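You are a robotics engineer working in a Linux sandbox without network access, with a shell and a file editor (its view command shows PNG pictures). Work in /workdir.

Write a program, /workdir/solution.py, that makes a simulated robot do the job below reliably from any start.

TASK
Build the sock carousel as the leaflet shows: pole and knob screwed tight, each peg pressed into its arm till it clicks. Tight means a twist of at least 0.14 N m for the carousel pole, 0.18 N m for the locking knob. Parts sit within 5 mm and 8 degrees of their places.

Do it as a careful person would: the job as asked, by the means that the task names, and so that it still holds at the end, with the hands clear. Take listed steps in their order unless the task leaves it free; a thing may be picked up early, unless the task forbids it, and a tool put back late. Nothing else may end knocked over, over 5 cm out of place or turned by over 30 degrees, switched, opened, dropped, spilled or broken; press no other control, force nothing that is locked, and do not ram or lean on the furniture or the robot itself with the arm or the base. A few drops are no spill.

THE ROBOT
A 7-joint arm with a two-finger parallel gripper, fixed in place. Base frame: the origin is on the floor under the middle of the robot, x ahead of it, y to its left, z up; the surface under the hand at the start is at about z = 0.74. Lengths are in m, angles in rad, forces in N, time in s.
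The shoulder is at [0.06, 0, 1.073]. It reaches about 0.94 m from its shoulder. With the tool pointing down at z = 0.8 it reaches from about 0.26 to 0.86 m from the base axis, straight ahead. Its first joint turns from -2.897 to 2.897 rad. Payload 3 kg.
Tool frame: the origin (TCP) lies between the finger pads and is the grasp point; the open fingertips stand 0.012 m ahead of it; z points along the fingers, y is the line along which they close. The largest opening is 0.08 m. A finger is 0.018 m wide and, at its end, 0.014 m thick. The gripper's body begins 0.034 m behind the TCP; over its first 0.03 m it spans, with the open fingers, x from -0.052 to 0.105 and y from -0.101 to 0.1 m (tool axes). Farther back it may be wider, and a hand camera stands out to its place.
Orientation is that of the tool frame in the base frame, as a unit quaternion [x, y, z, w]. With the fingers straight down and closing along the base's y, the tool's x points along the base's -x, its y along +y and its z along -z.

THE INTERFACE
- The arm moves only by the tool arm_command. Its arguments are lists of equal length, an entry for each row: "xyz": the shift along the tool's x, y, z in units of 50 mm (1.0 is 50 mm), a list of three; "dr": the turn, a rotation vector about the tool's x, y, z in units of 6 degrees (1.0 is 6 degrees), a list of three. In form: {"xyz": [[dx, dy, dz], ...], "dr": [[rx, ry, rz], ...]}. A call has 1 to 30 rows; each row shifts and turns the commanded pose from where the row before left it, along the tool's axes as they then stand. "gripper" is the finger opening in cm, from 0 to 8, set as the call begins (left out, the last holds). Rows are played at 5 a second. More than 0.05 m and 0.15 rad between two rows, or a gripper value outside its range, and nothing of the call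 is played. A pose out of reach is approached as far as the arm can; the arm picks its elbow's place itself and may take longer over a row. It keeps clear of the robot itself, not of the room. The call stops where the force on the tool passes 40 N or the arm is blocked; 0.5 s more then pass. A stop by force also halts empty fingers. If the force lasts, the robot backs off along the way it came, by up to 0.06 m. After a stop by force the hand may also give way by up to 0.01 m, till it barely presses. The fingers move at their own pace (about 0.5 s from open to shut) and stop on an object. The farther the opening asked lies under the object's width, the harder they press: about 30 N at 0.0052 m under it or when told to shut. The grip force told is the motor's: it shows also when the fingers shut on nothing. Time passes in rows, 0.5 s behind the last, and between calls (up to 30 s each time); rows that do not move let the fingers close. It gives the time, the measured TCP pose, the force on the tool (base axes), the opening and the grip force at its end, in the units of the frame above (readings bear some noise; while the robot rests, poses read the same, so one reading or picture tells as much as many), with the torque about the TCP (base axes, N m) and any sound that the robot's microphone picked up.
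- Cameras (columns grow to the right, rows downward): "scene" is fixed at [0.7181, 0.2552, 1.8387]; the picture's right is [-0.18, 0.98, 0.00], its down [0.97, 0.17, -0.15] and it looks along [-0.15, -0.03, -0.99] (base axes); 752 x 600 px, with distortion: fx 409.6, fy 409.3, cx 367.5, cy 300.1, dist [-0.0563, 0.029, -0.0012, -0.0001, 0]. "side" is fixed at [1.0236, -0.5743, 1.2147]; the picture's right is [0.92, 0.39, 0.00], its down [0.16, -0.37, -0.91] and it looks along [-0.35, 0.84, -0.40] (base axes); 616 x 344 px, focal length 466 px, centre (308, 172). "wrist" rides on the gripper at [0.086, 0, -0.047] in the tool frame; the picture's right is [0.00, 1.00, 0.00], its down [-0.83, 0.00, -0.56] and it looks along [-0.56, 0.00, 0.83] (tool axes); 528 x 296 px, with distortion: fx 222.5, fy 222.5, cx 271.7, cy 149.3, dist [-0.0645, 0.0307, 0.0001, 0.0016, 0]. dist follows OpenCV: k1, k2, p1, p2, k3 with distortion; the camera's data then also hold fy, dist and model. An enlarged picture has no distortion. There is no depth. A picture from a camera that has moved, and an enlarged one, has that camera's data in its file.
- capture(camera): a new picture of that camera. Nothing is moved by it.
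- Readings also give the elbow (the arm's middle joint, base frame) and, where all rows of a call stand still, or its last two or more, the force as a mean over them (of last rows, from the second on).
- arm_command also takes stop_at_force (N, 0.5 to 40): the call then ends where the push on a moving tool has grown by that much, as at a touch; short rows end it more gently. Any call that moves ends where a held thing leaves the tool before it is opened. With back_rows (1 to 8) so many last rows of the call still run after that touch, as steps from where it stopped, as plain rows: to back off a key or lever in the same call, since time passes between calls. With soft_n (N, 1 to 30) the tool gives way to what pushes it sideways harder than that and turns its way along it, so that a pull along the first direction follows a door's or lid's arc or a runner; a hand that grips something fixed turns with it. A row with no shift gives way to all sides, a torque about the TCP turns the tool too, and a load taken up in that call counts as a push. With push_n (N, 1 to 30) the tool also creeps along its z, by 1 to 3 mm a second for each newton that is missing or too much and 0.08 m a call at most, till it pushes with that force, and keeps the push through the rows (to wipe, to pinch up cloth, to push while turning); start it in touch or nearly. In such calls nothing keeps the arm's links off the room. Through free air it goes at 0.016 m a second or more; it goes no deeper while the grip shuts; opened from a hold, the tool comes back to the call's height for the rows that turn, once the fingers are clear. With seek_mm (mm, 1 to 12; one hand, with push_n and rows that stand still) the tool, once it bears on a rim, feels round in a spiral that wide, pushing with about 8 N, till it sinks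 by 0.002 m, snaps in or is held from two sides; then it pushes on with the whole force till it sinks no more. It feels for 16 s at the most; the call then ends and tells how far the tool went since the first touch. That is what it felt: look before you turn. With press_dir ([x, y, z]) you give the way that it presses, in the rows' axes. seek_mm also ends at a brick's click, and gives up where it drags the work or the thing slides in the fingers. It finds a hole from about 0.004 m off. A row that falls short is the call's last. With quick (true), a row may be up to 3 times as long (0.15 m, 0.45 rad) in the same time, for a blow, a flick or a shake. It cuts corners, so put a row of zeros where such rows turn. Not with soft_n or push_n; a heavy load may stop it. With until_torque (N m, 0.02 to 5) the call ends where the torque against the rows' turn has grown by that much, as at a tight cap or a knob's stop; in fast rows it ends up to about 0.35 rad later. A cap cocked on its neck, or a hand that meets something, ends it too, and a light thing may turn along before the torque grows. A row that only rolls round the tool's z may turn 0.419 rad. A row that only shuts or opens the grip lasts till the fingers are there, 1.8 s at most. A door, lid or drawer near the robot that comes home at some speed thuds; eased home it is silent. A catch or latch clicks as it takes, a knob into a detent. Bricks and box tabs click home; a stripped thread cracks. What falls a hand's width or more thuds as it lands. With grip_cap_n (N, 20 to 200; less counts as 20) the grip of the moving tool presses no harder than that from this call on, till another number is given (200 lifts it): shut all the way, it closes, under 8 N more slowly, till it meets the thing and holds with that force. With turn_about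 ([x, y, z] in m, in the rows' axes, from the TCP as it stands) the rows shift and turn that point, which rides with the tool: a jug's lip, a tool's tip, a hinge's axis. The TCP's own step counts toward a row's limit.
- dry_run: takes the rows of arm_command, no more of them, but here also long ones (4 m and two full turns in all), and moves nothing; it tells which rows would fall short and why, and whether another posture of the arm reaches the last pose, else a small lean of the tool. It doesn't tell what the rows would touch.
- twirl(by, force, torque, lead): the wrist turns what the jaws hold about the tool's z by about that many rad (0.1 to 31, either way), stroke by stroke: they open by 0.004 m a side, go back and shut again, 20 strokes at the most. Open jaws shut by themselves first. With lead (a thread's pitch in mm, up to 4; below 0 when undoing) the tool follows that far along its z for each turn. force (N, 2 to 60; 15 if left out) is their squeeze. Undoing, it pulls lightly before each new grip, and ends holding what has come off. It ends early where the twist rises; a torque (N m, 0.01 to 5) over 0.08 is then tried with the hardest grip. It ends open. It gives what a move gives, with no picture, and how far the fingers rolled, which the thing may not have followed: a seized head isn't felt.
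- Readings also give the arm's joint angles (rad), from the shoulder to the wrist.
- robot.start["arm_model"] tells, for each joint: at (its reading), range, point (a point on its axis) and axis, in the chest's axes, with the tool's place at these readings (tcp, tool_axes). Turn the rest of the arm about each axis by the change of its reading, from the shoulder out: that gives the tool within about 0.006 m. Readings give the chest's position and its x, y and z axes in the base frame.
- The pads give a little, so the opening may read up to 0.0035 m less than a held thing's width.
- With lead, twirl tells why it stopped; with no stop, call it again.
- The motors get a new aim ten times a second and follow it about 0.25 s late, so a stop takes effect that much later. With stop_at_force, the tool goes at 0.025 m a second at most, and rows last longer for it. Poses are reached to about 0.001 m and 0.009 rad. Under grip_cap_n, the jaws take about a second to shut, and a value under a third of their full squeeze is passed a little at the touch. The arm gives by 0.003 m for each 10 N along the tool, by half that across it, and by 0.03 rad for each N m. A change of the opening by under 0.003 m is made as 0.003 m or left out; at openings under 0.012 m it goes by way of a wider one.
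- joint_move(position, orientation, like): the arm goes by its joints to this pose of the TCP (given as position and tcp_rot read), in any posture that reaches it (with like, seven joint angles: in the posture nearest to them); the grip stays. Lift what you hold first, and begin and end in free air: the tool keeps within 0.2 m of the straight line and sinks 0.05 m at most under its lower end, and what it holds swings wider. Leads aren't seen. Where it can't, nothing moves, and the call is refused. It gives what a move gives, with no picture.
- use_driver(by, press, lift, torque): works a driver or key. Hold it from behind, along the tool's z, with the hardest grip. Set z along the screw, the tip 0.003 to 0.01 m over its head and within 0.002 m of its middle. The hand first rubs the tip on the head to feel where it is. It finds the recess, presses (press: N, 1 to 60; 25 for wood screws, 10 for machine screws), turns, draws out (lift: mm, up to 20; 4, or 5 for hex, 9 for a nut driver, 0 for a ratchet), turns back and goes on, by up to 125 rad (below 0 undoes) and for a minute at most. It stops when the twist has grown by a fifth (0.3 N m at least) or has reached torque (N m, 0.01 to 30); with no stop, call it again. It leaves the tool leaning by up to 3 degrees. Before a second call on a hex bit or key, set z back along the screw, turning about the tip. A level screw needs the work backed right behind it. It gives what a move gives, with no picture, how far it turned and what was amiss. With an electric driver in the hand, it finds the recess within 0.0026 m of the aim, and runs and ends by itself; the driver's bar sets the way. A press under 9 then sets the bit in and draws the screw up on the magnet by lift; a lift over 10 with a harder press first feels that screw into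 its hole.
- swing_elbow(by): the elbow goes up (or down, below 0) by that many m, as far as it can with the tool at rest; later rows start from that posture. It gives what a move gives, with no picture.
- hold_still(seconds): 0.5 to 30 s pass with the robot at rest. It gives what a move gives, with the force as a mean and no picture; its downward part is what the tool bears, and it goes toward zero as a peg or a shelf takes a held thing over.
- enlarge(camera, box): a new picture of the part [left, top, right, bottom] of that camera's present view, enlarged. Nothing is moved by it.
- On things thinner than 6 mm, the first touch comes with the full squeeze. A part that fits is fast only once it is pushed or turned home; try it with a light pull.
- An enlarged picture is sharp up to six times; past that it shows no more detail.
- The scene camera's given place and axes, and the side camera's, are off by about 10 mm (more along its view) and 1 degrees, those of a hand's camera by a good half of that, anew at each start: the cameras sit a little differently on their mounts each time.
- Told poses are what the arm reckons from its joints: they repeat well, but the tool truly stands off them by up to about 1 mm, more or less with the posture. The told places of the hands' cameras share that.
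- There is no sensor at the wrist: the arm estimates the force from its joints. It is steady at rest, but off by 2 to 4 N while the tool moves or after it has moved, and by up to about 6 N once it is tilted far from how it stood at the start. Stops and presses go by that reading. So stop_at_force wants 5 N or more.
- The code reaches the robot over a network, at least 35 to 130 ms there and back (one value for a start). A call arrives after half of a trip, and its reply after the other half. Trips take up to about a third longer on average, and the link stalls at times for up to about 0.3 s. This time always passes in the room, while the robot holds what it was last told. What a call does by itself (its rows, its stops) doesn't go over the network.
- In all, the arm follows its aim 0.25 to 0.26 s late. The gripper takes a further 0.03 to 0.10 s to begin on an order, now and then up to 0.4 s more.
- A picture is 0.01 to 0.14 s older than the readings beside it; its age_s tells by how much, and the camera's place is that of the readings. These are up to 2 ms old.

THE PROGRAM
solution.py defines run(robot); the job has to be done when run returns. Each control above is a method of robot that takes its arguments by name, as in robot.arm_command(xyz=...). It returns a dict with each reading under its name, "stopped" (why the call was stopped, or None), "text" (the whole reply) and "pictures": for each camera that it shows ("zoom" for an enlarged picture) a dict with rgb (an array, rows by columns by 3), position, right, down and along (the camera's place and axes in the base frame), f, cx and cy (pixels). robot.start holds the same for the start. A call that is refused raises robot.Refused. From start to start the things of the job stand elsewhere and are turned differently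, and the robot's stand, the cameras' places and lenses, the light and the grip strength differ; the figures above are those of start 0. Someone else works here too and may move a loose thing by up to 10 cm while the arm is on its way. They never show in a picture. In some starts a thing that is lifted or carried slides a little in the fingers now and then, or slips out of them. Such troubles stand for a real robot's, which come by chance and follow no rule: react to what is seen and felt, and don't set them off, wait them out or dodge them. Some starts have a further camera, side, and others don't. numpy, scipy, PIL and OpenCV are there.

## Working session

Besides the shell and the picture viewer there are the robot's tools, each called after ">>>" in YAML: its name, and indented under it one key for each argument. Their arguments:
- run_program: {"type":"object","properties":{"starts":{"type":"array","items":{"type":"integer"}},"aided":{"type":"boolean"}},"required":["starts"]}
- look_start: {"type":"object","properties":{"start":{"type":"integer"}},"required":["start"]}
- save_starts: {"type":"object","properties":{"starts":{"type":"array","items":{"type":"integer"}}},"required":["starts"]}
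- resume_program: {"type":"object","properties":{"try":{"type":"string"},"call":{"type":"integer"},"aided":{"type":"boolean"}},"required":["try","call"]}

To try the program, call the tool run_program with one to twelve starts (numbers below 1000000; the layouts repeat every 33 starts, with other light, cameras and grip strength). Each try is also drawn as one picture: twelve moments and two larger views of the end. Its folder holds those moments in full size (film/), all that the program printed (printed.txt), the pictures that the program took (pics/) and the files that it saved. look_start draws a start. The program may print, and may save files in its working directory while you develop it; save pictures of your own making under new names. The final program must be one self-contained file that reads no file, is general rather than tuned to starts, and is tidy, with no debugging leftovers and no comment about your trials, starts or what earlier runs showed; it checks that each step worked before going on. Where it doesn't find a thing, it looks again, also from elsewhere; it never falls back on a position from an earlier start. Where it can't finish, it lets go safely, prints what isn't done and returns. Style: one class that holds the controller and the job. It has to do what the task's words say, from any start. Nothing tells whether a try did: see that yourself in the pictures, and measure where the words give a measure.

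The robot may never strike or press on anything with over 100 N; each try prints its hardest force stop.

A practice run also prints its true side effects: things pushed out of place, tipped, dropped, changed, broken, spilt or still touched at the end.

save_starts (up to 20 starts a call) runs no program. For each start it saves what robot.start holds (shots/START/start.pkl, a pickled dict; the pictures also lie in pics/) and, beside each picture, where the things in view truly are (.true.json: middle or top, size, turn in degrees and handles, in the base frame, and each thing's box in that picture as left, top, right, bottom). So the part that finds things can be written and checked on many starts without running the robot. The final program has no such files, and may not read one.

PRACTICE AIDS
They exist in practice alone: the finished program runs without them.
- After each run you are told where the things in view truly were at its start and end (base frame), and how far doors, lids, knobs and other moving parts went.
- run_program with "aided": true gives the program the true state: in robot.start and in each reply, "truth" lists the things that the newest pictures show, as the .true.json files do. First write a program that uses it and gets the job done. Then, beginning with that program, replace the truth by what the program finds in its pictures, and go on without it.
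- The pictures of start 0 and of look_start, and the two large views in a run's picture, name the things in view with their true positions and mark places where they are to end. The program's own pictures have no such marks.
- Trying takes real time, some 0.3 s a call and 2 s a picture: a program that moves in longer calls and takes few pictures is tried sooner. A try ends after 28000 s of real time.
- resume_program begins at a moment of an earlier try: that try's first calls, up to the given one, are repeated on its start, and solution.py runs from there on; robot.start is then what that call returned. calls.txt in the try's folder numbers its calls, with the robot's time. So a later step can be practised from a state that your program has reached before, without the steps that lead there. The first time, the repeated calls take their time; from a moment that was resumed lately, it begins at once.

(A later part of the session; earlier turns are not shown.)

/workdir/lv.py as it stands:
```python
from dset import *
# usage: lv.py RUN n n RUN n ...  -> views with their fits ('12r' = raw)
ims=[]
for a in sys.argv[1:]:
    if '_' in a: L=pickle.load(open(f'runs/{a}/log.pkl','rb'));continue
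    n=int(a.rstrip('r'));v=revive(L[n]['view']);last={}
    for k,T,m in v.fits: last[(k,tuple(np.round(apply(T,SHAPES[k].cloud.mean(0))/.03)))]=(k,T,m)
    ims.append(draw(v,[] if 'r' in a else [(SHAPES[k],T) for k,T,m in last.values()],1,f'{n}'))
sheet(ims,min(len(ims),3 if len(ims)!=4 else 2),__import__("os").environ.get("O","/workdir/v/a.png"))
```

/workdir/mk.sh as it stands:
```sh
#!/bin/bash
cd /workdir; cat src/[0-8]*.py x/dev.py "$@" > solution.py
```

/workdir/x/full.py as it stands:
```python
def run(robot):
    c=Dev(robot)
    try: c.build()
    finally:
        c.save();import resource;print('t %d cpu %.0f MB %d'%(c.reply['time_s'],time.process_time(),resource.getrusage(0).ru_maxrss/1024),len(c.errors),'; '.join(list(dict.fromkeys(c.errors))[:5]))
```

View /workdir/v/a.png

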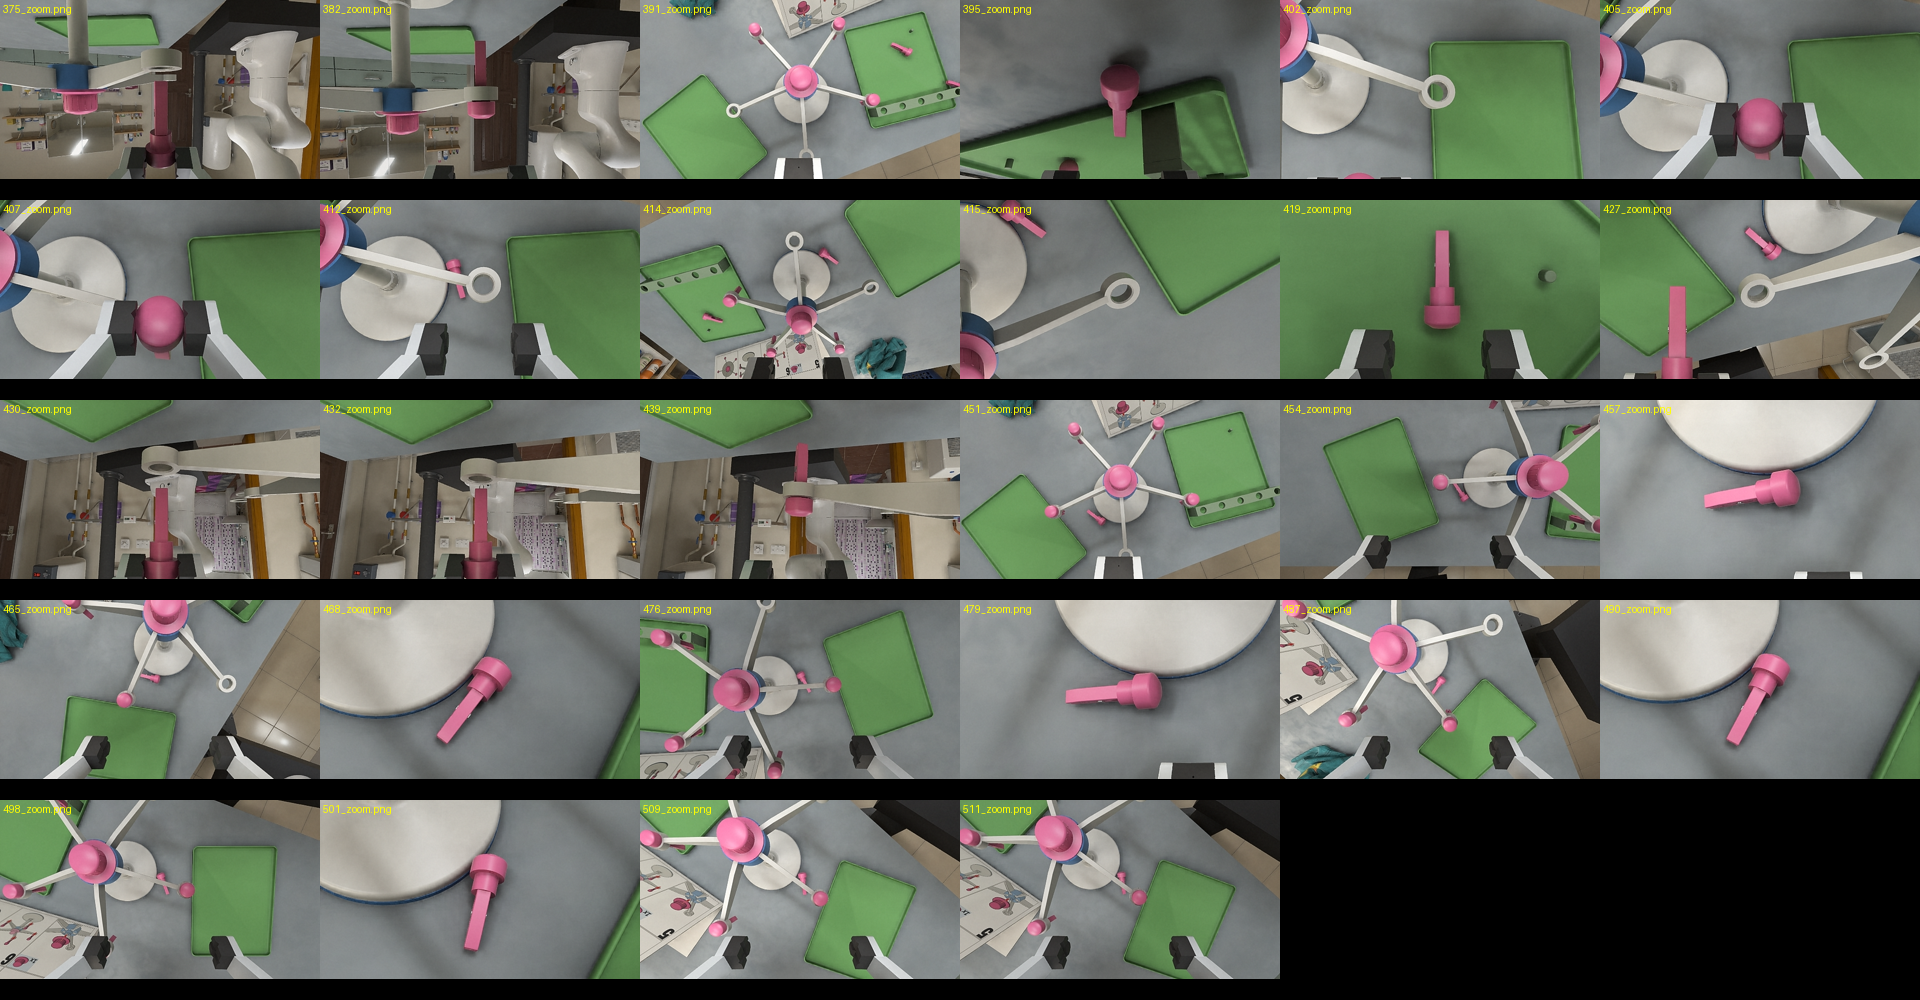

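```bash
cd /workdir && ./mk.sh x/full.py && cat src/55_see.py | sed -n 1,140p
```

```text
    # ------------------------------------------------------------ seeing

    def look(self, target, half_width):
        """An enlarged picture from the wrist camera that shows about half_width to each side of target."""
        seen, size = apply(inverse(self.tool @ self.mount @ self.camera_error), target), self.wide.size
        half = np.clip(self.wide.f * half_width / max(seen[2], 0.01) * size / size[1], size / 12, size / 2)
        centre = np.clip(pixels(self.wide, seen), half, size - half)
        reply = self.robot.enlarge(camera='wrist', box=[int(edge) for edge in (*(centre - half), *(centre + half))])
        view = make_view(reply['pictures']['zoom'])
        view.fingers = self.fingers()
        return view

    def fingers(self):
        opening = self.reply['opening'] / MM
        return make_shape('black', finger_solids(opening, 1) + finger_solids(opening, -1), spacing=50)

    def camera(self, view):
        return view.told @ self.camera_error

    def bodies(self, view, things):
        """The fingers and the things as shapes posed in the camera's axes."""
        into = inverse(self.camera(view))
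        return [(view.fingers, inverse(self.mount @ self.camera_error))] + [(SHAPES[t.kind], into @ t.pose) for t in things]

    def view_from(self, target, distance, direction=-Z, like=None):
        """Takes the camera to where it sees target, past what is held, from about that distance and direction."""
        sight, tools, costs = self.mount[:3, :3] @ unit((0.4 if self.held else 0, -0.08, 1)), [], []
        like, weight = (self.aim, 0.08) if like is None else (like, 1.5)
        for azimuth, pitch, part in itertools.product(np.arange(0, 360, 20) * DEG, np.arange(-10, 65, 10) * DEG, (1, 0.85, 1.2)):
            axes = facing_down(azimuth, pitch)
            tools.append(pose(target - axes @ (part * distance * sight + self.mount[:3, 3]), axes))
            costs.append(3 * angle_between(axes @ sight, direction) ** 2 + 0.3 * (part != 1)
                         + weight * np.linalg.norm(turn_between(like, tools[-1])) ** 2)
        joints, strains = best_postures(tools, 48)
        costs, obstacles = 2 * strains + costs + self.whim(len(costs)), self.obstacles()
        costs[self.above_ground(np.array(tools), np.vstack([self.load(), hand_corners(0.08)])) < 0.04] = np.inf
        for k in np.argsort(costs)[:np.isfinite(costs).sum()]:
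            if self.leeway(tools[k], obstacles, joints[k]) > 0.02:
                return self.travel(tools[k])
        raise RuntimeError('there is no place to look from')

    def in_sight(self, base, tool):
        """Whether the camera would see the base well from that tool pose, past the fingers and their load. Of an arm, only the ring counts."""
        view = Record(**{**vars(self.wide), 'told': tool @ self.mount, 'fingers': self.fingers()})
        bodies = self.bodies(view, [Record(kind=self.held.kind, pose=tool @ self.held.in_hand), *self.others(base, self.held), base])
        points = expected_edges(*bodies[-1], view, bodies[:-1])[0]
        if base.kind != 'arm':
            return len(points) > 25
        steep = unit(view.told[:3, 3] - apply(base.pose, RING_RADIUS * X))[2] > 0.6
        return steep and (points[:, 0] > RING_RADIUS - 12 * MM).sum() > 20

    def fit(self, things, views, shift, tilt, spin, reach, frame=None):
        """The motion that lays things on their edges: about shift mm, and tilt and spin degrees in frame's axes.

        A peg's roll about its own axis shows in its outline but matters to nothing else, so it is left out.
        """
        frame = pose(self.middle(things[0])) if frame is None else frame
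        pairs = list(itertools.product(things, views))
        chains = [(inverse(self.camera(view)), inverse(frame) @ thing.pose) for thing, view in pairs]
        shapes = OUTLINES if overturned(things[0]) or things[0] is self.held and self.held.kind == 'arm' else SHAPES
        sightings = [(shapes[thing.kind], view, self.bodies(view, self.others(thing))) for thing, view in pairs]
        sigma = [*np.broadcast_to(shift, 3) * MM, *np.broadcast_to(tilt, 2) * DEG, spin * DEG]

        def rolled(roll, play):
            def place(x):
                moved, own = nudged(frame, x), pose(rotation=about_z(roll * DEG + x[6]))
                return [into @ moved @ rest @ own for into, rest in chains]
            return align(sightings, place, sigma + [play * DEG], reach * MM)

        rolls = [(roll, 20) for roll in (5, 50, 90, 130)] if things[0].kind == 'peg' else [(0, 0.01)]
        result = max(itertools.starmap(rolled, rolls), key=lambda option: option.match)
        result.motion = nudged(frame, result.values) @ inverse(frame)
        return result

    def fit_resting(self, thing, views, slack):
        """Refits a thing that stands or lies somewhere and is known to about slack mm."""
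        if thing.kind in FIXTURES:
            result = self.fit([thing], views, (slack, slack, 0.1), 0.01, 0.01 if thing.kind == 'foot' else 0.4 * slack, 2 * slack)
        elif lying(thing):
            result = self.fit([thing], views, (slack, slack, 3), 3 if thing.kind == 'pole' else 7, 2 * slack, 1.5 * slack)
        else:
            result = self.fit_standing(thing, views, slack)
        thing.pose = result.motion @ thing.pose
        if lying(thing) and thing.kind != 'arm':
            axis = thing.pose[:3, 2]
            thing.pose = pose(thing.pose[:3, 3], about_z(bearing(axis)) @ turn(angle_between(axis, Z) * Y))
        return result

    def fit_standing(self, thing, views, slack):
        """Fits a part as standing flat on the ground, unless it fits much better as propped on something."""
        before, spin = thing.pose, {'hub': 25, 'arm': slack, 'peg': 30}.get(thing.kind, 0.01)
        level = before[2, 3] if thing.kind == 'peg' else min(self.ground(self.middle(thing)[None])[0], TABLE + 0.02)
        thing.pose = flat = pose((*before[:2, 3], level), about_z(bearing(before[:3, 0])))
        result = self.fit([thing], views, (slack, slack, 0.5), 1, spin, 1.5 * slack)
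        if result.match < 0.85 and result.count > 25 and thing.kind in ('hub', 'arm', 'knob'):
            thing.pose = before
            propped = self.fit([thing], views, (slack, slack, 6), 8, spin, 2 * slack)
            if propped.match > max(0.65, result.match + 0.13):
                return propped
            thing.pose = flat
        return result

    def support(self, view, thing, sign, depth):
        """Which share of a thing is in sight, and how much of that has its colour."""
        stance = STANCES[thing.kind][0]
        points = apply(inverse(self.camera(view)) @ thing.pose @ inverse(stance.rest), stance.inner)
        found, seen = probe(view, sign, depth, points)
        return seen.mean(), 1.0 if thing.kind == 'pole' else found[seen, 0].sum() / max(seen.sum(), 1)

    def observe(self, view, kinds=SEARCH_ORDER):
        """Refits the loose things of these kinds that the view shows, forgets those that are gone and adds new ones."""
        for tray in self.known('peg tray') if self.carousel() else ():
            self.track(tray, view)
        signs = {kind: evidence(view, kind, self.camera(view)) for kind in kinds}
        sought = [thing for thing in self.things if thing.kind in kinds and not thing.attached and thing is not self.held]
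        depth = depth_map(view, self.bodies(view, self.others(*sought)))
        doubtful = []
        for thing in sought:
            trust = self.confirm(view, thing, signs[thing.kind], depth)
            if trust > 0.75:
                depth = self.covered(view, depth, thing)
            else:
                self.things = self.others(thing)
                doubtful.append((trust, thing))
        for kind in kinds:
            while len(self.known(kind)) < PART_COUNTS.get(kind, 1):
                thing = self.discover(view, kind, signs[kind], depth)
                if not thing:
                    break
                thing.misses = next((old.misses for _, old in doubtful if old.kind == kind), [])
                self.things.append(thing)
                depth = self.covered(view, depth, thing)
        for trust, thing in doubtful:
            rivals = self.known(thing.kind)
            if len(rivals) < PART_COUNTS.get(thing.kind, 1) and all(np.linalg.norm(self.middle(t) - self.middle(thing)) > 0.012 for t in rivals):
                if trust > 0.5:
                    self.things.append(thing)
                else:
                    self.forget(thing)
```

>>> run_program:
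  starts: [24]

```text
start 24: the program ran to its end; ended at 1135 s after 510 calls; force stops 1, the hardest at 48 N; side effects: none; picture: runs/051_start24/film.png
truly, at the start (base frame, m): weighted carousel foot middle [0.336, 0.514, 0.761], turned 141.0 degrees; slotted hub middle [0.595, 0.539, 0.764], turned -16.0 degrees; carousel arm middle [0.062, 0.436, 0.755], turned 10.0 degrees; carousel arm middle [0.052, 0.491, 0.755], turned 10.0 degrees; carousel arm middle [0.042, 0.546, 0.755], turned 10.0 degrees; carousel arm middle [0.031, 0.601, 0.755], turned 10.0 degrees; carousel arm middle [0.021, 0.656, 0.755], turned 10.0 degrees; carousel pole middle [0.698, 0.384, 0.83], turned -43.0 degrees; locking knob middle [0.61, 0.423, 0.76], turned 166.0 degrees; swivel peg middle [0.496, 0.369, 0.777], turned -16.0 degrees; swivel peg middle [0.544, 0.356, 0.777], turned -16.0 degrees; swivel peg middle [0.656, 0.49, 0.752], turned 117.0 degrees; swivel peg middle [0.737, 0.442, 0.757], turned 164.0 degrees; swivel peg middle [0.73, 0.323, 0.755], turned -13.0 degrees; green arm tray middle [0.042, 0.546, 0.746], turned 10.0 degrees
truly, at the end (base frame, m): weighted carousel foot middle [0.337, 0.514, 0.761], turned 141.0 degrees; slotted hub middle [0.337, 0.514, 0.91], turned 89.0 degrees; carousel arm middle [0.337, 0.597, 0.904], turned 91.0 degrees; carousel arm middle [0.258, 0.539, 0.904], turned 163.0 degrees; carousel arm middle [0.285, 0.451, 0.904], turned -130.0 degrees; carousel arm middle [0.416, 0.538, 0.904], turned 16.0 degrees; carousel arm middle [0.381, 0.445, 0.904], turned -58.0 degrees; carousel pole middle [0.337, 0.514, 0.856], turned 106.0 degrees; locking knob middle [0.337, 0.514, 0.933], turned 28.0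 degrees; swivel peg middle [0.468, 0.553, 0.885], turned 157.0 degrees; swivel peg middle [0.336, 0.651, 0.885], turned 94.0 degrees; swivel peg middle [0.206, 0.555, 0.885], turned 87.0 degrees; swivel peg middle [0.41, 0.399, 0.885], turned -64.0 degrees; swivel peg middle [0.25, 0.409, 0.885], turned 41.0 degrees
The carousel is built.
t 1134 cpu 145 MB 329 4 insert@870: the peg does not go in; insert@885: the arm is not seen in its place; check_seated@910: the peg has not stayed in its place; travel@1027: the hand met something
```

```bash
cd /workdir; grep -n "^@" runs/051_start24/debug.txt | tail -12; a=$(grep -n "^! insert" runs/051_start24/debug.txt | head -1 | cut -d: -f1); sed -n "$((a-48)),$((a+60))p" runs/051_start24/debug.txt | grep -v "fit foot" | cut -c1-170
```

```text
677:@ 326 advance peg 0
701:@ 338 advance peg 0
749:@ 359 advance peg 0
779:@ 371 advance peg 0
829:@ 396 advance peg 1
858:@ 402 advance peg 2
901:@ 418 advance peg 3
957:@ 440 advance peg 0
977:@ 448 advance knob 0
1005:@ 461 advance peg 0
1025:@ 466 advance peg 1
1111:@ 500 advance peg 0
@ 371 advance peg 0
> attach peg
> pick peg
> plan peg
  plan peg [736. 316. 749.] c1.6 slant 23 lean 0 w22 o36   2 in_hand [45.3  0.  31.5]
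   .372 806.7 [ 285.7  423.2 1102.3] F [0.0, -0.2, -2.2] Mz -0.01 o 0.0359 q [1.0, -0.5, 0.1, 2.7, 0.0, 0.2, -3.1]
> travel
   .373 813.3 [ 518.6  472.2 1041.8] F [-0.1, -0.1, -1.2] Mz -0.02 o 0.0359 q [0.7, 0.2, 0.1, 2.0, 0.1, 0.6, -1.4]
   .374 819.9 [716.2 369.9 879. ] F [0.8, 1.3, -0.4] Mz -0.14 o 0.0359 q [0.6, 0.9, -0.2, 1.2, 0.5, 1.2, 0.3]
   .375 822.7 [747.9 305.8 814.7] F [-1.5, 1.2, -3.1] Mz -0.07 o 0.0359 q [0.4, 1.2, -0.2, 0.9, 0.6, 1.3, 0.9]
look 81
> observe
  fit peg tray [81] match [0.76] n 285 [-2.4  0.5  0. ] [ 0.  -0.   0.5  0. ] at [619.8 443.2 740. ] tilt 0.0
  fit peg [81] match [0.95] n 82 [-0.2  1.4  3.5] [-0.2 -0.5  0.2  1.3] at [708.7 343.1 747.5] tilt 82.6
  fit peg [8, 81] match [0.86 0.95] n 102 [-0.3  0.1  0.8] [ 4.7 -1.5  0.8 37.5] at [708.2 343.1 749.8] tilt 84.8
> plan peg
  plan peg [735. 317. 753.] c1.1 slant 31 lean 6 w22 o36   2 in_hand [42.5 -0.  36. ]
   .377 825.7 [747.4 305.8 819.4] F [-0.5, 1.8, -1.6] Mz -0.03 o 0.0359 q [0.4, 1.1, -0.2, 0.9, 0.7, 1.3, 0.8]
   .378 828.7 [747.2 306.  759.7] F [-0.6, 2.2, -0.5] Mz 0.02 o 0.0359 q [0.4, 1.3, -0.1, 0.8, 0.7, 1.3, 0.8]
   .379 829.7 [747.2 306.1 759.8] F [-0.4, 2.0, -0.5] Mz 0.01 o 0.0207 q [0.4, 1.3, -0.1, 0.8, 0.7, 1.3, 0.8]
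   .380 832.7 [747.1 305.5 819.5] F [-0.5, 1.2, -1.1] Mz -0.1 o 0.0207 q [0.4, 1.1, -0.1, 0.9, 0.6, 1.3, 0.8]
< pick cpu 3.3
> insert
> view_from 0.17
> travel
   .381 839.5 [584.1 413.6 935.4] F [0.5, 1.3, -1.9] Mz 0.13 o 0.0207 q [0.6, 0.5, 0.1, 1.7, 0.3, 1.0, -1.1]
   .382 846.1 [345.4 426.  991.7] F [1.1, 1.5, -1.6] Mz -0.08 o 0.0207 q [0.6, -0.1, 0.4, 2.4, -0.0, 0.6, -2.8]
look 82
  fit arm [82] match [0.15] n 134 [-0.1  1.9 -0.2] [-0.3 -0.5 -1.5  0. ] at [340.4 515.1 895.5] tilt 1.1
  fit arm [82] match [0.93] n 137 [-1.7 11.5 -0.8] [0.4 0.5 3.4 0. ] at [337.8 515.1 897.2] tilt 2.1
> travel
   .384 849.5 [417.8 404.4 992.6] F [0.4, 1.5, 1.0] Mz -0.06 o 0.0207 q [0.6, 0.7, 0.3, 1.3, 0.0, 2.1, -2.9]
   .385 850.9 [417.5 404.3 971.1] F [-0.2, 2.6, 0.6] Mz 0.04 o 0.0207 q [0.6, 0.7, 0.3, 1.3, 0.0, 2.1, -2.9]
look 83
  fit peg [83] match [0.89] n 54 [0.4 0.1 0.1] [  0.1  -0.2  -1.2 -16.3] at [414.5 402.3 916.1] tilt 1.4
  fit arm [83] match [0.9] n 136 [-0.4  0.7 -0.4] [-1.3 -0.9 -0.3  0. ] at [338.7 516.4 894.6] tilt 1.3
   .387 851.9 [417.7 404.5 965.1] F [0.3, 3.1, 0.7] Mz 0.02 o 0.0207 q [0.6, 0.8, 0.3, 1.3, 0.0, 2.1, -2.9]
look 84
  fit peg [84] match [0.93] n 57 [ 0.5 -0.  -0.1] [ -0.   -0.   -1.3 -15.9] at [414.  401.5 910.2] tilt 0.1
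  fit arm [84] match [0.9] n 135 [-0.2  0.1  0.1] [-0.5  0.  -0.1  0. ] at [338.9 516.7 894.9] tilt 1.7
   .389 852.9 [416.5 404.5 959.2] F [-0.7, 1.9, -0.3] Mz 0.06 o 0.0207 q [0.6, 0.8, 0.3, 1.3, 0.0, 2.1, -2.9]
   .390 853.7 [417.4 405.1 959.7] F [-0.2, 2.1, -0.8] Mz 0.02 o 0.0207 q [0.6, 0.8, 0.3, 1.3, 0.0, 2.1, -2.9]
   .391 854.4 [417.5 405.1 959.8] F [-0.1, 2.2, -0.9] Mz 0.01 o 0.0207 q [0.6, 0.8, 0.3, 1.3, 0.0, 2.1, -2.9]
   .392 855.2 [417.5 405.1 959.8] F [-0.1, 2.3, -0.9] Mz 0.02 o 0.0207 q [0.6, 0.8, 0.3, 1.3, 0.0, 2.1, -2.9]
   .393 856.5 [417.4 403.9 954.1] F [-0.7, 2.8, 2.6] Mz 0.19 o 0.0207 q [0.6, 0.8, 0.3, 1.3, 0.0, 2.1, -2.9] stopped in row 3: the force on the tool changed by as much as
   .394 865.9 [418.9 406.5 949.6] F [-1.1, 1.7, 2.3] Mz 0.1 o 0.0207 q [0.6, 0.8, 0.3, 1.3, 0.0, 2.0, -2.9] the tool went since the first touch: [0.001, 0.0022, -0.0044] 
   .395 867.4 [418.6 407.4 936.9] F [-0.5, 2.5, 3.5] Mz 0.11 o 0.0207 q [0.6, 0.8, 0.3, 1.3, 0.0, 2.0, -2.9] stopped in row 5: the force on the tool changed by as much as
   .396 870.4 [419.  406.8 992.2] F [-0.3, 2.9, 0.2] Mz 0.11 o 0.0207 q [0.6, 0.8, 0.3, 1.2, 0.0, 2.1, -2.8]
! insert RuntimeError('the peg does not go in')
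< attach cpu 4.0
@ 396 advance peg 1
> attach peg
> insert
> view_from 0.17
> travel
   .397 873.9 [379.3 453.7 992. ] F [0.1, 1.9, 0.4] Mz 0.06 o 0.0207 q [0.6, 0.2, 0.4, 2.0, -0.0, 1.1, -2.9]
look 85
  fit arm [85] match [0.18] n 123 [ 0.2  1.4 -0.2] [-0.2 -0.5 -0.6  0. ] at [341.3 518.  893.5] tilt 1.6
  fit arm [85] match [0.18] n 124 [ 1.3  2.1 -0.5] [-0.  -0.2 -0.3 -0. ] at [342.  517.1 893.7] tilt 1.6
> locate_carousel
> view_from 0.38
> travel
   .399 880.8 [ 305.7  385.4 1081.6] F [0.2, 1.6, -1.5] Mz -0.02 o 0.0207 q [0.6, -0.2, 0.3, 2.3, 0.3, 1.2, 0.6]
   .400 882.3 [ 293.5  377.  1094.2] F [0.1, 1.9, -0.9] Mz 0.06 o 0.0207 q [0.5, -0.3, 0.3, 2.3, 0.4, 1.3, 1.0]
look 86
   .402 885.1 [ 293.5  377.  1093.8] F [0.1, 1.9, -0.9] Mz 0.09 o 0.0207 q [0.5, -0.3, 0.3, 2.3, 0.4, 1.3, 1.0]
! insert RuntimeError('the arm is not seen in its place')
@ 402 advance peg 2
> attach peg
> insert
> view_from 0.17
> travel
   .403 891.3 [444.4 475.5 992.4] F [1.2, 0.9, -1.6] Mz -0.01 o 0.0207 q [0.6, 0.3, 0.4, 1.9, -0.1, 1.0, -1.8]
look 87
  fit arm [87] match [0.89] n 105 [-0.2  0.6 -0.1] [0.2 1.  1.7 0. ] at [337.6 514.8 897.2] tilt 2.4
> travel
   .405 895.7 [436.3 414.  991.6] F [-0.7, 1.7, -0.4] Mz 0.09 o 0.0207 q [0.3, 0.6, 0.4, 1.6, 0.5, 1.7, -2.4]
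   .406 897.1 [436.  414.7 971.9] F [-1.7, 1.7, -1.5] Mz 0.02 o 0.0207 q [0.3, 0.6, 0.4, 1.7, 0.5, 1.6, -2.4]
look 88
  fit peg [88] match [0.54] n 59 [ 1.5  1.8 -0.1] [-0.2  0.3  0.1 -1.7] at [429.1 415.9 915.3] tilt 1.5
  fit peg [88] match [0.65] n 55 [-1.6  3.8 -0.2] [-0.2  0.4  6.6 -8. ] at [419.8 417.8 917.8] tilt 8.0
  fit arm [88] match [0.96] n 71 [ 0.1  0.8 -0.5] [ 0.1 -0.4 -0.1  0. ] at [338.3 515.4 895.8] tilt 2.0
   .408 898.2 [441.6 414.2 965.2] F [-0.6, 1.7, -1.9] Mz 0.04 o 0.0207 q [0.3, 0.5, 0.4, 1.7, 0.4, 1.5, -2.4]
look 89
  fit peg [89] match [0.66] n 56 [ 0.5  0.4 -0.2] [-0.1  0.1 -0.7  0.1] at [443.4 413.9 910. ] tilt 7.1
  fit peg [89] match [0.7] n 54 [-5.1 -1.2 -0.3] [-0.1 -0.2  6.7 19.6] at [434.  415.9 915.3] tilt 0.5
  fit arm [89] match [0.93] n 71 [-0.3 -0.2  0.3] [ 0.  -0.   0.2 -0. ] at [337.7 515.1 896.1] tilt 2.0
   .410 899.3 [436.3 415.5 960.5] F [0.5, 3.2, -1.6] Mz 0.2 o 0.0207 q [0.3, 0.6, 0.4, 1.7, 0.5, 1.6, -2.4]
   .411 900.1 [436.5 415.1 959.2] F [0.2, 3.3, -2.4] Mz 0.19 o 0.0207 q [0.3, 0.6, 0.4, 1.7, 0.5, 1.6, -2.4]
   .412 902.1 [438.4 414.1 926. ] F [2.7, 1.3, 3.4] Mz 0.12 o 0.0207 q [0.3, 0.6, 0.4, 1.7, 0.5, 1.6, -2.4]
> release
   .413 903.1 [437.4 415.4 924.7] F [-0.7, 2.3, 1.0] Mz 0.08 o 0.0318 q [0.3, 0.7, 0.4, 1.7, 0.5, 1.6, -2.4] heard: thud
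   .414 904.3 [473.7 406.7 949.4] F [-1.4, 1.8, -1.5] Mz 0.05 o 0.0318 q [0.3, 0.7, 0.4, 1.5, 0.4, 1.7, -2.4]
> check_seated peg peg
look 90
  fit peg [90] match [0.] n 51 [-0. -0.  0.] [ 0. -0.  0.  0.] at [431.8 416.1 856.4] tilt 0.4
> locate_carousel
```

```bash
cd /workdir && sed -n "749,780p;888,1060p" runs/051_start24/debug.txt | cut -c1-175; python3 lv.py 051_start24 80 82 83 84 85 86 87 88 89 90 91 92
```

```text
@ 359 advance peg 0
> press_peg peg
   .360 789.0 [211.2 594.5 957.9] F [1.5, 2.0, -1.2] Mz -0.16 o 0.0 q [1.1, 1.0, 0.5, 0.9, -0.4, 2.1, -3.1]
> travel
   .361 791.6 [209.4 561.9 973.9] F [0.0, 2.1, -1.1] Mz -0.09 o 0.0 q [0.6, 0.3, 0.7, 2.1, -0.2, 0.9, -3.0]
   .362 792.4 [206.9 562.  939.8] F [-0.2, 1.7, -0.4] Mz -0.04 o 0.0 q [0.7, 0.3, 0.7, 2.1, -0.3, 0.8, -2.9]
   .363 794.1 [206.7 562.7 926.4] F [-0.7, 0.4, 1.8] Mz 0.04 o 0.0 q [0.7, 0.4, 0.7, 2.1, -0.3, 0.8, -2.9] stopped in row 6: the force on the tool changed by as much as was as
   .364 794.9 [207.  563.  925.5] F [-0.6, -0.5, 9.4] Mz 0.08 o 0.0 q [0.7, 0.4, 0.7, 2.1, -0.3, 0.8, -2.9]
   .365 795.7 [207.1 563.2 925.1] F [-0.6, -0.3, 13.0] Mz 0.07 o 0.0 q [0.7, 0.4, 0.7, 2.1, -0.3, 0.8, -2.9]
   .366 796.5 [207.4 563.8 924.8] F [-0.4, -0.5, 16.1] Mz 0.07 o 0.0 q [0.7, 0.4, 0.7, 2.1, -0.3, 0.8, -2.9]
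   .367 797.3 [207.  564.  923.9] F [-1.1, 0.7, 18.3] Mz 0.04 o 0.0 q [0.7, 0.4, 0.7, 2.1, -0.3, 0.8, -2.9] heard: snap
   .368 799.0 [207.8 561.  958.7] F [0.9, 1.0, -1.8] Mz -0.07 o 0.0 q [0.6, 0.3, 0.7, 2.1, -0.3, 0.8, -3.0]
> locate_carousel
> view_from 0.38
> travel
   .369 800.6 [208.  561.1 958.6] F [1.3, 1.1, -1.7] Mz -0.08 o 0.0 q [1.1, 0.2, 0.2, 2.1, -0.1, 0.8, -3.1] out of reach, approached as far as the arm can: row 1
   .370 802.8 [ 285.7  422.9 1102.5] F [-0.1, 0.1, -2.3] Mz -0.02 o 0.0 q [1.0, -0.5, 0.1, 2.7, 0.0, 0.2, -3.1]
look 80
  fit foot [80] match [0.89 0.   0.03 0.15 0.05 0.   0.05] n 266 [-1.7  0.9 -0. ] [-0.   0.   1.4  0. ] at [335.9 514.1 739.5] tilt 0.0
  fit foot [80] match [0.89 0.   0.02 0.17 0.   0.02 0.05] n 288 [-2.   0.9 -0. ] [-0.   0.   4.3  0. ] at [335.7 514.1 739.5] tilt 0.0
  fit foot [80] match [0.92 0.5  0.81 0.82 0.3  0.84 0.95] n 296 [-2.  -1.2 -0. ] [ 0.  -0.  12.1  0. ] at [335.6 512.  739.5] tilt 0.0
  fit foot [80] match [1.   0.42 0.91 0.88 0.29 0.95 0.97] n 247 [-1.9 -1.1 -0. ] [ 0.  -0.   0.1 -0. ] at [335.8 512.1 739.5] tilt 0.0
  fit foot [80] match [0.95 0.56 0.8  0.81 0.3  0.81 0.97] n 291 [-1.8 -1.  -0. ] [  0.   -0.  -11.9  -0. ] at [335.8 512.2 739.5] tilt 0.0
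  fit foot [80] match [0.92 0.   0.06 0.03 0.06 0.09 0.  ] n 254 [-1.8  1.1 -0. ] [-0.   0.  -3.3 -0. ] at [335.8 514.3 739.5] tilt 0.0
  fit foot [80] match [0.52 0.   0.   0.   0.09 0.   0.13] n 137 [2.3 9.1 0. ] [-0.   0.  -0.2 -0. ] at [432.4 648.3 740. ] tilt 0.0
  fit foot [80] match [0.41 0.   0.   0.   0.17 0.   0.24] n 136 [2.9 5.9 0. ] [-0.   0.   4.9  0. ] at [433.  645.2 740. ] tilt 0.0
  fit foot [80] match [0.44 0.   0.   0.   0.11 0.   0.3 ] n 141 [2.3 7.3 0. ] [-0.   0.   1.2  0. ] at [432.4 646.6 740. ] tilt 0.0
  fit foot [80] match [0.55 0.   0.   0.   0.15 0.   0.15] n 165 [1.4 8.4 0. ] [-0.  -0.   2.5  0. ] at [431.5 647.7 740. ] tilt 0.0
  fit foot [80] match [0.36 0.   0.   0.   0.16 0.17 0.2 ] n 191 [1.6 0.1 0. ] [ 0.   0.  -2.2 -0. ] at [431.7 639.4 740. ] tilt 0.0
  fit foot [80] match [0.44 0.   0.   0.   0.21 0.11 0.19] n 186 [0.7 5.4 0. ] [-0.  -0.  -4.4 -0. ] at [430.7 644.7 740. ] tilt 0.0
@ 371 advance peg 0
> attach peg
> view_from 0.38
> travel
   .416 910.4 [ 298.5  479.2 1117.1] F [0.5, 1.1, 0.0] Mz 0.02 o 0.0318 q [0.8, 0.0, 0.3, 1.9, 0.1, 1.4, 0.4]
look 91
  fit foot [91] match [0.92 0.5  0.06 0.38 0.05 0.   0.05] n 255 [ 1.3  3.7 -0. ] [-0.   0.   3.5  0. ] at [339.1 515.7 739.5] tilt 0.0
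  fit foot [91] match [0.89 0.17 0.   0.14 0.22 0.   0.05] n 257 [ 1.4  4.1 -0. ] [-0.   0.   3.3  0. ] at [339.2 516.1 739.5] tilt 0.0
  fit foot [91] match [0.68 0.18 0.71 0.74 1.   0.78 0.77] n 288 [-1.1 -0.2 -0. ] [ 0.  -0.  11.4  0. ] at [336.7 511.8 739.5] tilt 0.0
  fit foot [91] match [0.66 0.17 0.91 0.93 1.   0.94 0.76] n 235 [-1.4 -0.2 -0. ] [ 0.  -0.  -0.4 -0. ] at [336.4 511.8 739.5] tilt 0.0
  fit foot [91] match [0.56 0.09 0.69 0.76 1.   0.8  0.75] n 288 [-1.2 -0.2 -0. ] [  0.   -0.  -12.5  -0. ] at [336.6 511.8 739.5] tilt 0.0
  fit foot [91] match [0.92 0.2  0.17 0.06 0.05 0.1  0.02] n 255 [ 1.2  3.6 -0. ] [ 0.   0.  -2.7 -0. ] at [339.  515.6 739.5] tilt 0.0
look 92
  fit peg [92] match [0.32] n 34 [-0.9 -0.  -3. ] [-0.6 -0.8 -0.  -0.8] at [429.4 414.7 853.4] tilt 1.4
! check_seated RuntimeError('the peg has not stayed in its place')
@ 418 advance peg 3
> attach peg
> pick peg
> plan peg
  plan peg [730. 444. 753.] c2.3 slant 8 lean 0 w22 o36  stage 2 in_hand [-51.9   0.    9. ]
< plan cpu 12.2
   .419 924.7 [ 298.7  479.3 1116.9] F [0.5, 1.2, -0.3] Mz 0.01 o 0.0359 q [0.8, 0.0, 0.3, 1.9, 0.1, 1.4, 0.4]
> travel
   .420 929.3 [715.7 448.6 817.4] F [0.3, 1.7, -0.1] Mz -0.08 o 0.0359 q [0.7, 1.1, -0.1, 1.0, -0.0, 1.0, 1.0]
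look 93
> observe
  fit peg tray [93] match [0.97] n 99 [-1.7  0.5 -0. ] [ 0.   0.  -0.3 -0. ] at [618.4 443.7 740. ] tilt 0.0
  fit peg [93] match [1.] n 69 [-1.5  1.   4.3] [-0.3 -0.7 -0.8 -0.8] at [763.5 431.7 761. ] tilt 94.9
  fit peg [8, 93] match [0.81 1.  ] n 90 [-0.3  0.1  0.3] [ 0.1  0.1 -0.  -1. ] at [763.2 431.8 761.2] tilt 94.8
> plan peg
  plan peg [728. 445. 758.] c2.7 slant 31 lean 6 w22 o36   2 in_hand [47.   0.  30.7]
> travel
   .422 938.6 [714.1 446.  819.9] F [2.0, 0.8, -0.7] Mz -0.16 o 0.0359 q [0.6, 1.1, 0.0, 1.1, -0.5, 0.9, -0.7]
   .423 942.8 [711.2 453.  824.8] F [0.9, 0.9, 0.2] Mz -0.08 o 0.0359 q [0.6, 1.0, 0.1, 1.1, -0.8, 0.9, -1.7]
look 94
> observe
  fit peg tray [94] match [0.99] n 195 [ 1.  -0.3 -0. ] [ 0.   0.  -0.1 -0. ] at [619.5 443.3 740. ] tilt 0.0
  fit peg [94] match [0.98] n 83 [ 1.3 -0.5 -0.1] [  4.6  -1.1   0.4 -38.3] at [764.5 431.3 760.8] tilt 94.2
  fit peg [93, 94] match [0.99 0.98] n 150 [-0.3  0.1 -0.8] [-0.6 -0.8  0.   1. ] at [764.2 431.4 760.6] tilt 95.2
> plan peg
  plan peg [729. 445. 757.] c2.5 slant 31 lean 6 w22 o36   2 in_hand [47.2 -0.  30.4]
   .425 945.7 [712.  451.5 823.4] F [1.0, 1.3, 1.0] Mz -0.11 o 0.0359 q [0.6, 1.0, 0.1, 1.1, -0.8, 0.9, -1.7]
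   .426 948.7 [711.6 452.7 762.1] F [2.2, 1.0, -0.5] Mz -0.07 o 0.0359 q [0.6, 1.2, 0.1, 1.1, -0.8, 0.9, -1.6]
   .427 949.7 [711.5 452.6 762.1] F [2.2, 0.9, -0.2] Mz -0.05 o 0.0207 q [0.6, 1.2, 0.1, 1.1, -0.8, 0.9, -1.6]
   .428 952.6 [711.5 452.2 822.8] F [1.6, 0.5, -1.1] Mz -0.1 o 0.0207 q [0.6, 1.0, 0.1, 1.1, -0.8, 0.9, -1.7]
< pick cpu 17.0
> insert
> view_from 0.17
> travel
   .429 955.6 [475.7 457.9 992.1] F [0.6, 0.9, -1.2] Mz 0.03 o 0.0207 q [0.3, 0.3, 0.5, 1.9, 0.0, 1.0, -1.6]
look 95
  fit arm [95] match [0.94] n 96 [ 0.2 -1.5  0.2] [ 0.  -0.2 -0.5 -0. ] at [336.2 514.5 895.7] tilt 1.8
> travel
   .431 959.0 [433.  408.9 993.2] F [-2.4, 2.0, -0.2] Mz -0.09 o 0.0207 q [-0.1, 0.4, 0.7, 2.0, 0.8, 1.3, -2.3]
   .432 960.4 [434.  409.4 973.4] F [-1.6, 2.7, -0.9] Mz 0.11 o 0.0207 q [-0.1, 0.5, 0.6, 2.0, 0.8, 1.3, -2.3]
look 96
  fit peg [96] match [0.96] n 48 [ 0.   0.2 -0.2] [-0.4  1.4  0.6 -2.1] at [427.4 413.  917. ] tilt 1.6
  fit arm [96] match [0.85] n 54 [ 0.3  0.4 -0.5] [ 0.2  0.3 -0.1  0. ] at [336.8 514.6 895.9] tilt 1.9
   .434 961.4 [434.7 409.2 966.1] F [-1.3, 1.7, -0.7] Mz 0.01 o 0.0207 q [-0.1, 0.5, 0.6, 2.0, 0.8, 1.3, -2.3]
look 97
  fit peg [97] match [0.94] n 47 [0.2 0.  0.1] [-0.1  0.8  0.5 -9.5] at [430.  414.1 909.5] tilt 0.6
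  fit arm [97] match [0.95] n 37 [0.3 0.1 0.2] [ 0.   0.1 -0.1  0. ] at [337.2 514.6 896.3] tilt 2.0
   .436 962.4 [434.3 409.4 961.3] F [-1.6, 2.6, -0.3] Mz 0.08 o 0.0207 q [-0.1, 0.5, 0.6, 2.0, 0.8, 1.3, -2.3]
   .437 964.4 [435.3 410.  926.8] F [-2.3, 2.2, -0.4] Mz -0.02 o 0.0207 q [-0.0, 0.6, 0.6, 2.0, 0.8, 1.2, -2.4]
> release
   .438 965.4 [435.3 409.9 926.8] F [-2.1, 2.2, -0.1] Mz -0.01 o 0.0318 q [-0.0, 0.6, 0.6, 2.0, 0.8, 1.2, -2.4]
   .439 966.5 [466.4 382.8 947.1] F [-1.3, 2.5, -1.3] Mz -0.01 o 0.0318 q [-0.1, 0.5, 0.6, 1.9, 0.8, 1.3, -2.3]
> check_seated peg peg
look 98
  fit peg [98] match [0.93] n 41 [ 0.2  0.2 -0.6] [  0.3  -0.2  -0.1 -12.4] at [429.9 414.3 855.7] tilt 0.6
< attach cpu 17.7
@ 440 advance peg 0
> press_peg peg
   .441 967.8 [466.4 382.9 946.9] F [-1.3, 2.4, -1.3] Mz -0.02 o 0.0 q [-0.1, 0.5, 0.6, 1.9, 0.8, 1.3, -2.3]
> travel
   .442 972.3 [430.6 414.5 972.9] F [0.4, 1.8, -1.2] Mz -0.01 o 0.0 q [0.2, 0.2, 0.6, 2.2, -0.1, 0.8, -1.9]
   .443 973.2 [429.1 414.1 937.4] F [1.1, 0.9, -0.5] Mz -0.03 o 0.0 q [0.2, 0.2, 0.6, 2.2, -0.2, 0.8, -1.9]
   .444 974.8 [430.1 414.3 925.8] F [0.5, 0.6, 0.6] Mz -0.03 o 0.0 q [0.2, 0.3, 0.6, 2.2, -0.2, 0.7, -1.9] heard: snap stopped in row 5: the force on the tool changed by as mu
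   .445 975.5 [430.3 414.2 924.8] F [1.9, -1.0, 8.4] Mz -0.02 o 0.0 q [0.2, 0.3, 0.6, 2.2, -0.2, 0.7, -1.9]
   .446 977.1 [428.7 414.2 957.7] F [0.0, 1.1, -0.5] Mz -0.09 o 0.0 q [0.2, 0.2, 0.6, 2.2, -0.2, 0.8, -1.9]
> locate_carousel
> view_from 0.38
> travel
   .447 981.6 [ 284.9  422.8 1102.2] F [1.7, 1.0, -0.8] Mz 0.0 o 0.0 q [0.3, -0.3, 0.7, 2.2, 0.2, 1.1, -0.1]
look 99
  fit foot [99] match [0.96 0.   0.35 0.46 0.12 0.03 0.15] n 217 [2.9 5.9 0. ] [-0.   0.   4.3  0. ] at [339.3 517.7 739.5] tilt 0.0
  fit foot [99] match [0.95 0.   0.25 0.36 0.23 0.   0.08] n 223 [ 2.5  5.7 -0. ] [-0.  -0.  -3.7 -0. ] at [338.9 517.5 739.5] tilt 0.0
  fit foot [99] match [0.85 0.18 0.77 0.81 0.78 0.82 0.92] n 289 [ 0.3  0.7 -0. ] [ 0.  -0.  12.3  0. ] at [336.7 512.5 739.5] tilt 0.0
  fit foot [99] match [0.89 0.1  1.   0.95 1.   0.97 0.97] n 228 [ 0.3  0.8 -0. ] [ 0.  -0.   0.4 -0. ] at [336.7 512.6 739.5] tilt 0.0
  fit foot [99] match [0.85 0.1  0.81 0.81 0.75 0.83 0.94] n 290 [ 0.3  0.7 -0. ] [  0.   -0.  -11.6  -0. ] at [336.7 512.5 739.5] tilt 0.0
  fit foot [99] match [0.97 0.   0.57 0.06 0.05 0.08 0.1 ] n 233 [ 2.6  5.8 -0. ] [-0.   0.   4.8  0. ] at [339.  517.5 739.5] tilt 0.0
@ 448 advance knob 0
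> screw_knob knob
> snug_up knob
   .449 984.1 [ 285.1  422.8 1103.5] F [1.8, 0.8, -1.2] Mz -0.02 o 0.0514 q [0.3, -0.3, 0.7, 2.2, 0.2, 1.1, -0.1]
> travel
   .450 988.1 [335.6 513.  983.1] F [0.3, 1.3, -0.8] Mz 0.09 o 0.0514 q [0.4, 0.3, 0.7, 2.0, -0.2, 0.9, -0.9]
look 100
  fit knob [100] match [0.96] n 82 [0.8 0.8 0.2] [ 0. -0.  0.  0.] at [336.7 513.9 918.9] tilt 0.0
   .452 989.0 [336.3 514.3 962.9] F [0.3, 1.0, -1.8] Mz 0.11 o 0.0514 q [0.4, 0.3, 0.7, 2.1, -0.2, 0.9, -0.9]
   .453 990.6 [337.2 513.9 938.3] F [0.5, 1.2, -1.1] Mz 0.1 o 0.0514 q [0.5, 0.3, 0.6, 2.1, -0.3, 0.8, -0.8]
   .454 991.4 [337.2 513.8 938.4] F [0.4, 1.2, -1.2] Mz 0.1 o 0.0514 q [0.5, 0.3, 0.6, 2.1, -0.3, 0.8, -0.8]
   .455 992.9 [336.9 513.6 938.5] F [-0.7, 0.3, -0.9] Mz 0.09 o 0.0366 q [0.5, 0.3, 0.6, 2.1, -0.3, 0.8, -0.8]
   .456 996.2 [336.5 514.6 938.8] F [-1.9, 0.4, 1.2] Mz 0.59 o 0.0377 q [0.5, 0.3, 0.6, 2.1, -0.2, 0.8, -0.5]
   .457 997.6 [336.5 514.6 938.8] F [1.2, 1.0, -1.7] Mz 0.06 o 0.0518 q [0.5, 0.3, 0.6, 2.1, -0.2, 0.8, -0.5]
   .458 998.6 [337.2 513.3 983. ] F [0.7, 2.0, -1.4] Mz 0.1 o 0.0518 q [0.5, 0.2, 0.6, 2.0, -0.2, 0.9, -0.5]
> locate_carousel
> view_from 0.38
> travel
   .459 999.6 [336.9 513.6 983.1] F [0.6, 1.9, -1.2] Mz 0.1 o 0.0518 q [0.5, 0.2, 0.6, 2.0, -0.2, 0.9, -0.5] out of reach, approached as far as the arm can: row 1
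   .460 1001.6 [ 286.6  424.8 1103.3] F [-0.1, 1.7, -1.3] Mz -0.1 o 0.0518 q [0.5, -0.3, 0.5, 2.2, 0.1, 1.1, -0.1]
look 101
  fit foot [101] match [0.96 0.   0.27 0.12 0.25 0.   0.05] n 242 [1.5 4.5 0. ] [-0.   0.   7.5  0. ] at [339.  517.9 739.5] tilt 0.0
  fit foot [101] match [0.78 0.67 0.83 0.8  0.76 0.77 0.79] n 295 [-1.4 -1.1 -0. ] [ 0.  -0.  14.4  0. ] at [336.1 512.4 739.5] tilt 0.0
  fit foot [101] match [0.91 0.64 0.96 0.91 1.   0.9  0.79] n 249 [-1.3 -1.  -0. ] [ 0.  -0.   2.4  0. ] at [336.2 512.4 739.5] tilt 0.0
  fit foot [101] match [0.82 0.64 0.85 0.86 0.8  0.83 0.78] n 287 [-1.4 -1.1 -0. ] [ 0.  -0.  -9.6 -0. ] at [336.1 512.4 739.5] tilt 0.0
  fit foot [101] match [0.98 0.   0.29 0.04 0.03 0.24 0.16] n 223 [ 1.1  4.2 -0. ] [-0.  -0.  -1.8 -0. ] at [338.6 517.6 739.5] tilt 0.0
  fit foot [101] match [0.97 0.   0.38 0.03 0.08 0.08 0.11] n 247 [ 1.2  4.7 -0. ] [-0.   0.   6.2  0. ] at [338.7 518.1 739.5] tilt 0.0
  snug -9.6
@ 461 advance peg 0
> attach peg
> pick peg
   .462 1003.7 [ 286.9  425.1 1103.1] F [0.2, 2.1, -1.6] Mz -0.11 o 0.0799 q [0.5, -0.3, 0.5, 2.2, 0.1, 1.1, -0.1]
> view_from 0.36
> travel
   .463 1006.2 [ 470.7  450.3 1016.2] F [-0.1, 1.1, -0.1] Mz -0.01 o 0.0799 q [0.5, 0.6, 0.4, 1.3, -0.1, 1.8, 0.2]
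look 102
> observe
  fit peg tray [102] match [0.86] n 272 [1.  0.8 0. ] [ 0.  -0.   0.3  0. ] at [620.2 444.2 740. ] tilt 0.0
  found peg [450.  512.6 749.5] tilt 84 merit 1.67
> plan peg
  plan peg [450. 513. 750.] c6.8 slant 23 lean 0 w40 o54 rough stage 3 in_hand [ 16.6 -21.5   4.5]
< plan cpu 13.0
   .465 1021.3 [ 470.6  450.4 1016.4] F [0.1, 1.0, -0.2] Mz -0.02 o 0.0548 q [0.5, 0.6, 0.4, 1.3, -0.1, 1.8, 0.2]
> travel
   .466 1027.3 [487.4 511.  897.6] F [-0.5, 0.5, -0.6] Mz -0.07 o 0.0548 q [0.1, 0.8, 0.8, 1.7, -0.2, 1.0, -1.8] stopped in row 25: the force on the tool passed its limit at 4
! travel RuntimeError('the hand met something')
< pick cpu 14.5
< attach cpu 14.5
@ 466 advance peg 1
> attach peg
> pick peg
> plan peg
  plan peg [450. 513. 750.] c6.6 slant 23 lean 0 w40 o54 rough stage 3 in_hand [ 16.6 -21.5   4.5]
< plan cpu 12.7
> travel
   .467 1041.3 [488.1 510.7 899.3] F [0.3, 0.7, -0.6] Mz -0.02 o 0.0548 q [0.5, 0.6, 0.4, 1.7, 0.2, 1.0, -2.0] out of reach, approached as far as the arm can: row 1
   .468 1043.5 [477.9 504.9 833.1] F [-0.6, 1.3, -1.9] Mz -0.06 o 0.0548 q [0.5, 0.7, 0.4, 1.7, 0.2, 0.9, -2.0]
look 103
> observe
  fit peg tray [103] match [1.] n 96 [ 1.4 -0.4 -0. ] [-0.  -0.  -0.2 -0. ] at [621.8 443.8 740. ] tilt 0.0
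  fit peg [103] match [0.95] n 77 [ 0.6 -1.6  1.2] [  1.4   0.5  -0.5 -12.4] at [485.8 524.1 746.6] tilt 83.7
  fit peg [102, 103] match [0.68 0.96] n 96 [-0.3  0.1 -0.2] [  1.3   0.9   0.1 -12.7] at [485.4 524.4 746.1] tilt 83.3
> plan peg
  plan peg [450. 511. 751.] c6.4 slant 23 lean 0 w40 o54 rough stage 3 in_hand [ 16.6 -21.5   6.1]
< plan cpu 13.1
   .470 1058.1 [478.9 503.2 835.1] F [-0.3, 1.9, -2.0] Mz -0.05 o 0.0548 q [0.5, 0.7, 0.4, 1.7, 0.2, 0.9, -2.1]
   .471 1060.3 [479.  504.5 795.2] F [1.0, -0.1, -0.2] Mz 0.01 o 0.0548 q [0.5, 0.8, 0.3, 1.6, 0.1, 0.9, -2.1]
   .472 1062.5 [464.9 510.6 758.2] F [1.7, 0.3, -0.7] Mz 0.02 o 0.0548 q [0.5, 0.9, 0.3, 1.6, 0.1, 0.8, -2.1]
   .473 1063.7 [465.  510.4 758.2] F [1.6, 0.1, -0.6] Mz 0.01 o 0.0129 q [0.5, 0.9, 0.3, 1.6, 0.1, 0.8, -2.1]
   .474 1067.5 [479.3 503.9 834.7] F [0.5, 0.4, -1.2] Mz -0.04 o 0.0129 q [0.5, 0.7, 0.3, 1.7, 0.2, 0.9, -2.1]
< pick cpu 26.6
> put_down
> travel
   .475 1073.6 [ 56.  602.1 807. ] F [0.2, 1.3, -1.4] Mz 0.06 o 0.0129 q [1.5, 0.6, -0.1, 2.2, -0.9, 0.0, 1.1]
   .476 1075.9 [ 56.9 602.5 762.8] F [-0.2, 1.0, -0.9] Mz 0.03 o 0.0129 q [1.7, 0.7, -0.2, 2.1, -0.9, -0.1, 1.2]
> release
   .477 1076.9 [ 57.1 602.2 762.2] F [-0.2, 1.5, -0.6] Mz 0.04 o 0.0511 q [1.7, 0.7, -0.2, 2.1, -0.9, -0.1, 1.2]
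   .478 1078.1 [ 54.1 583.7 802.7] F [-0.6, 0.0, -1.8] Mz 0.01 o 0.0511 q [1.7, 0.5, -0.2, 2.2, -0.9, -0.0, 1.2]
> pick peg
> plan peg
  plan peg [ 56. 617. 755.] c1.4 slant 38 lean 0 w22 o36   2 in_hand [36.4  0.  40.1]
   .479 1081.5 [ 53.7 583.6 802.8] F [-0.7, 0.5, -1.7] Mz 0.01 o 0.0359 q [1.7, 0.5, -0.2, 2.2, -0.9, -0.0, 1.2]
> travel
   .480 1086.0 [ 48.4 630.  819.6] F [2.3, 0.7, 0.4] Mz -0.18 o 0.0359 q [1.5, 1.0, 0.3, 1.2, -0.5, 1.6, -0.2]
```

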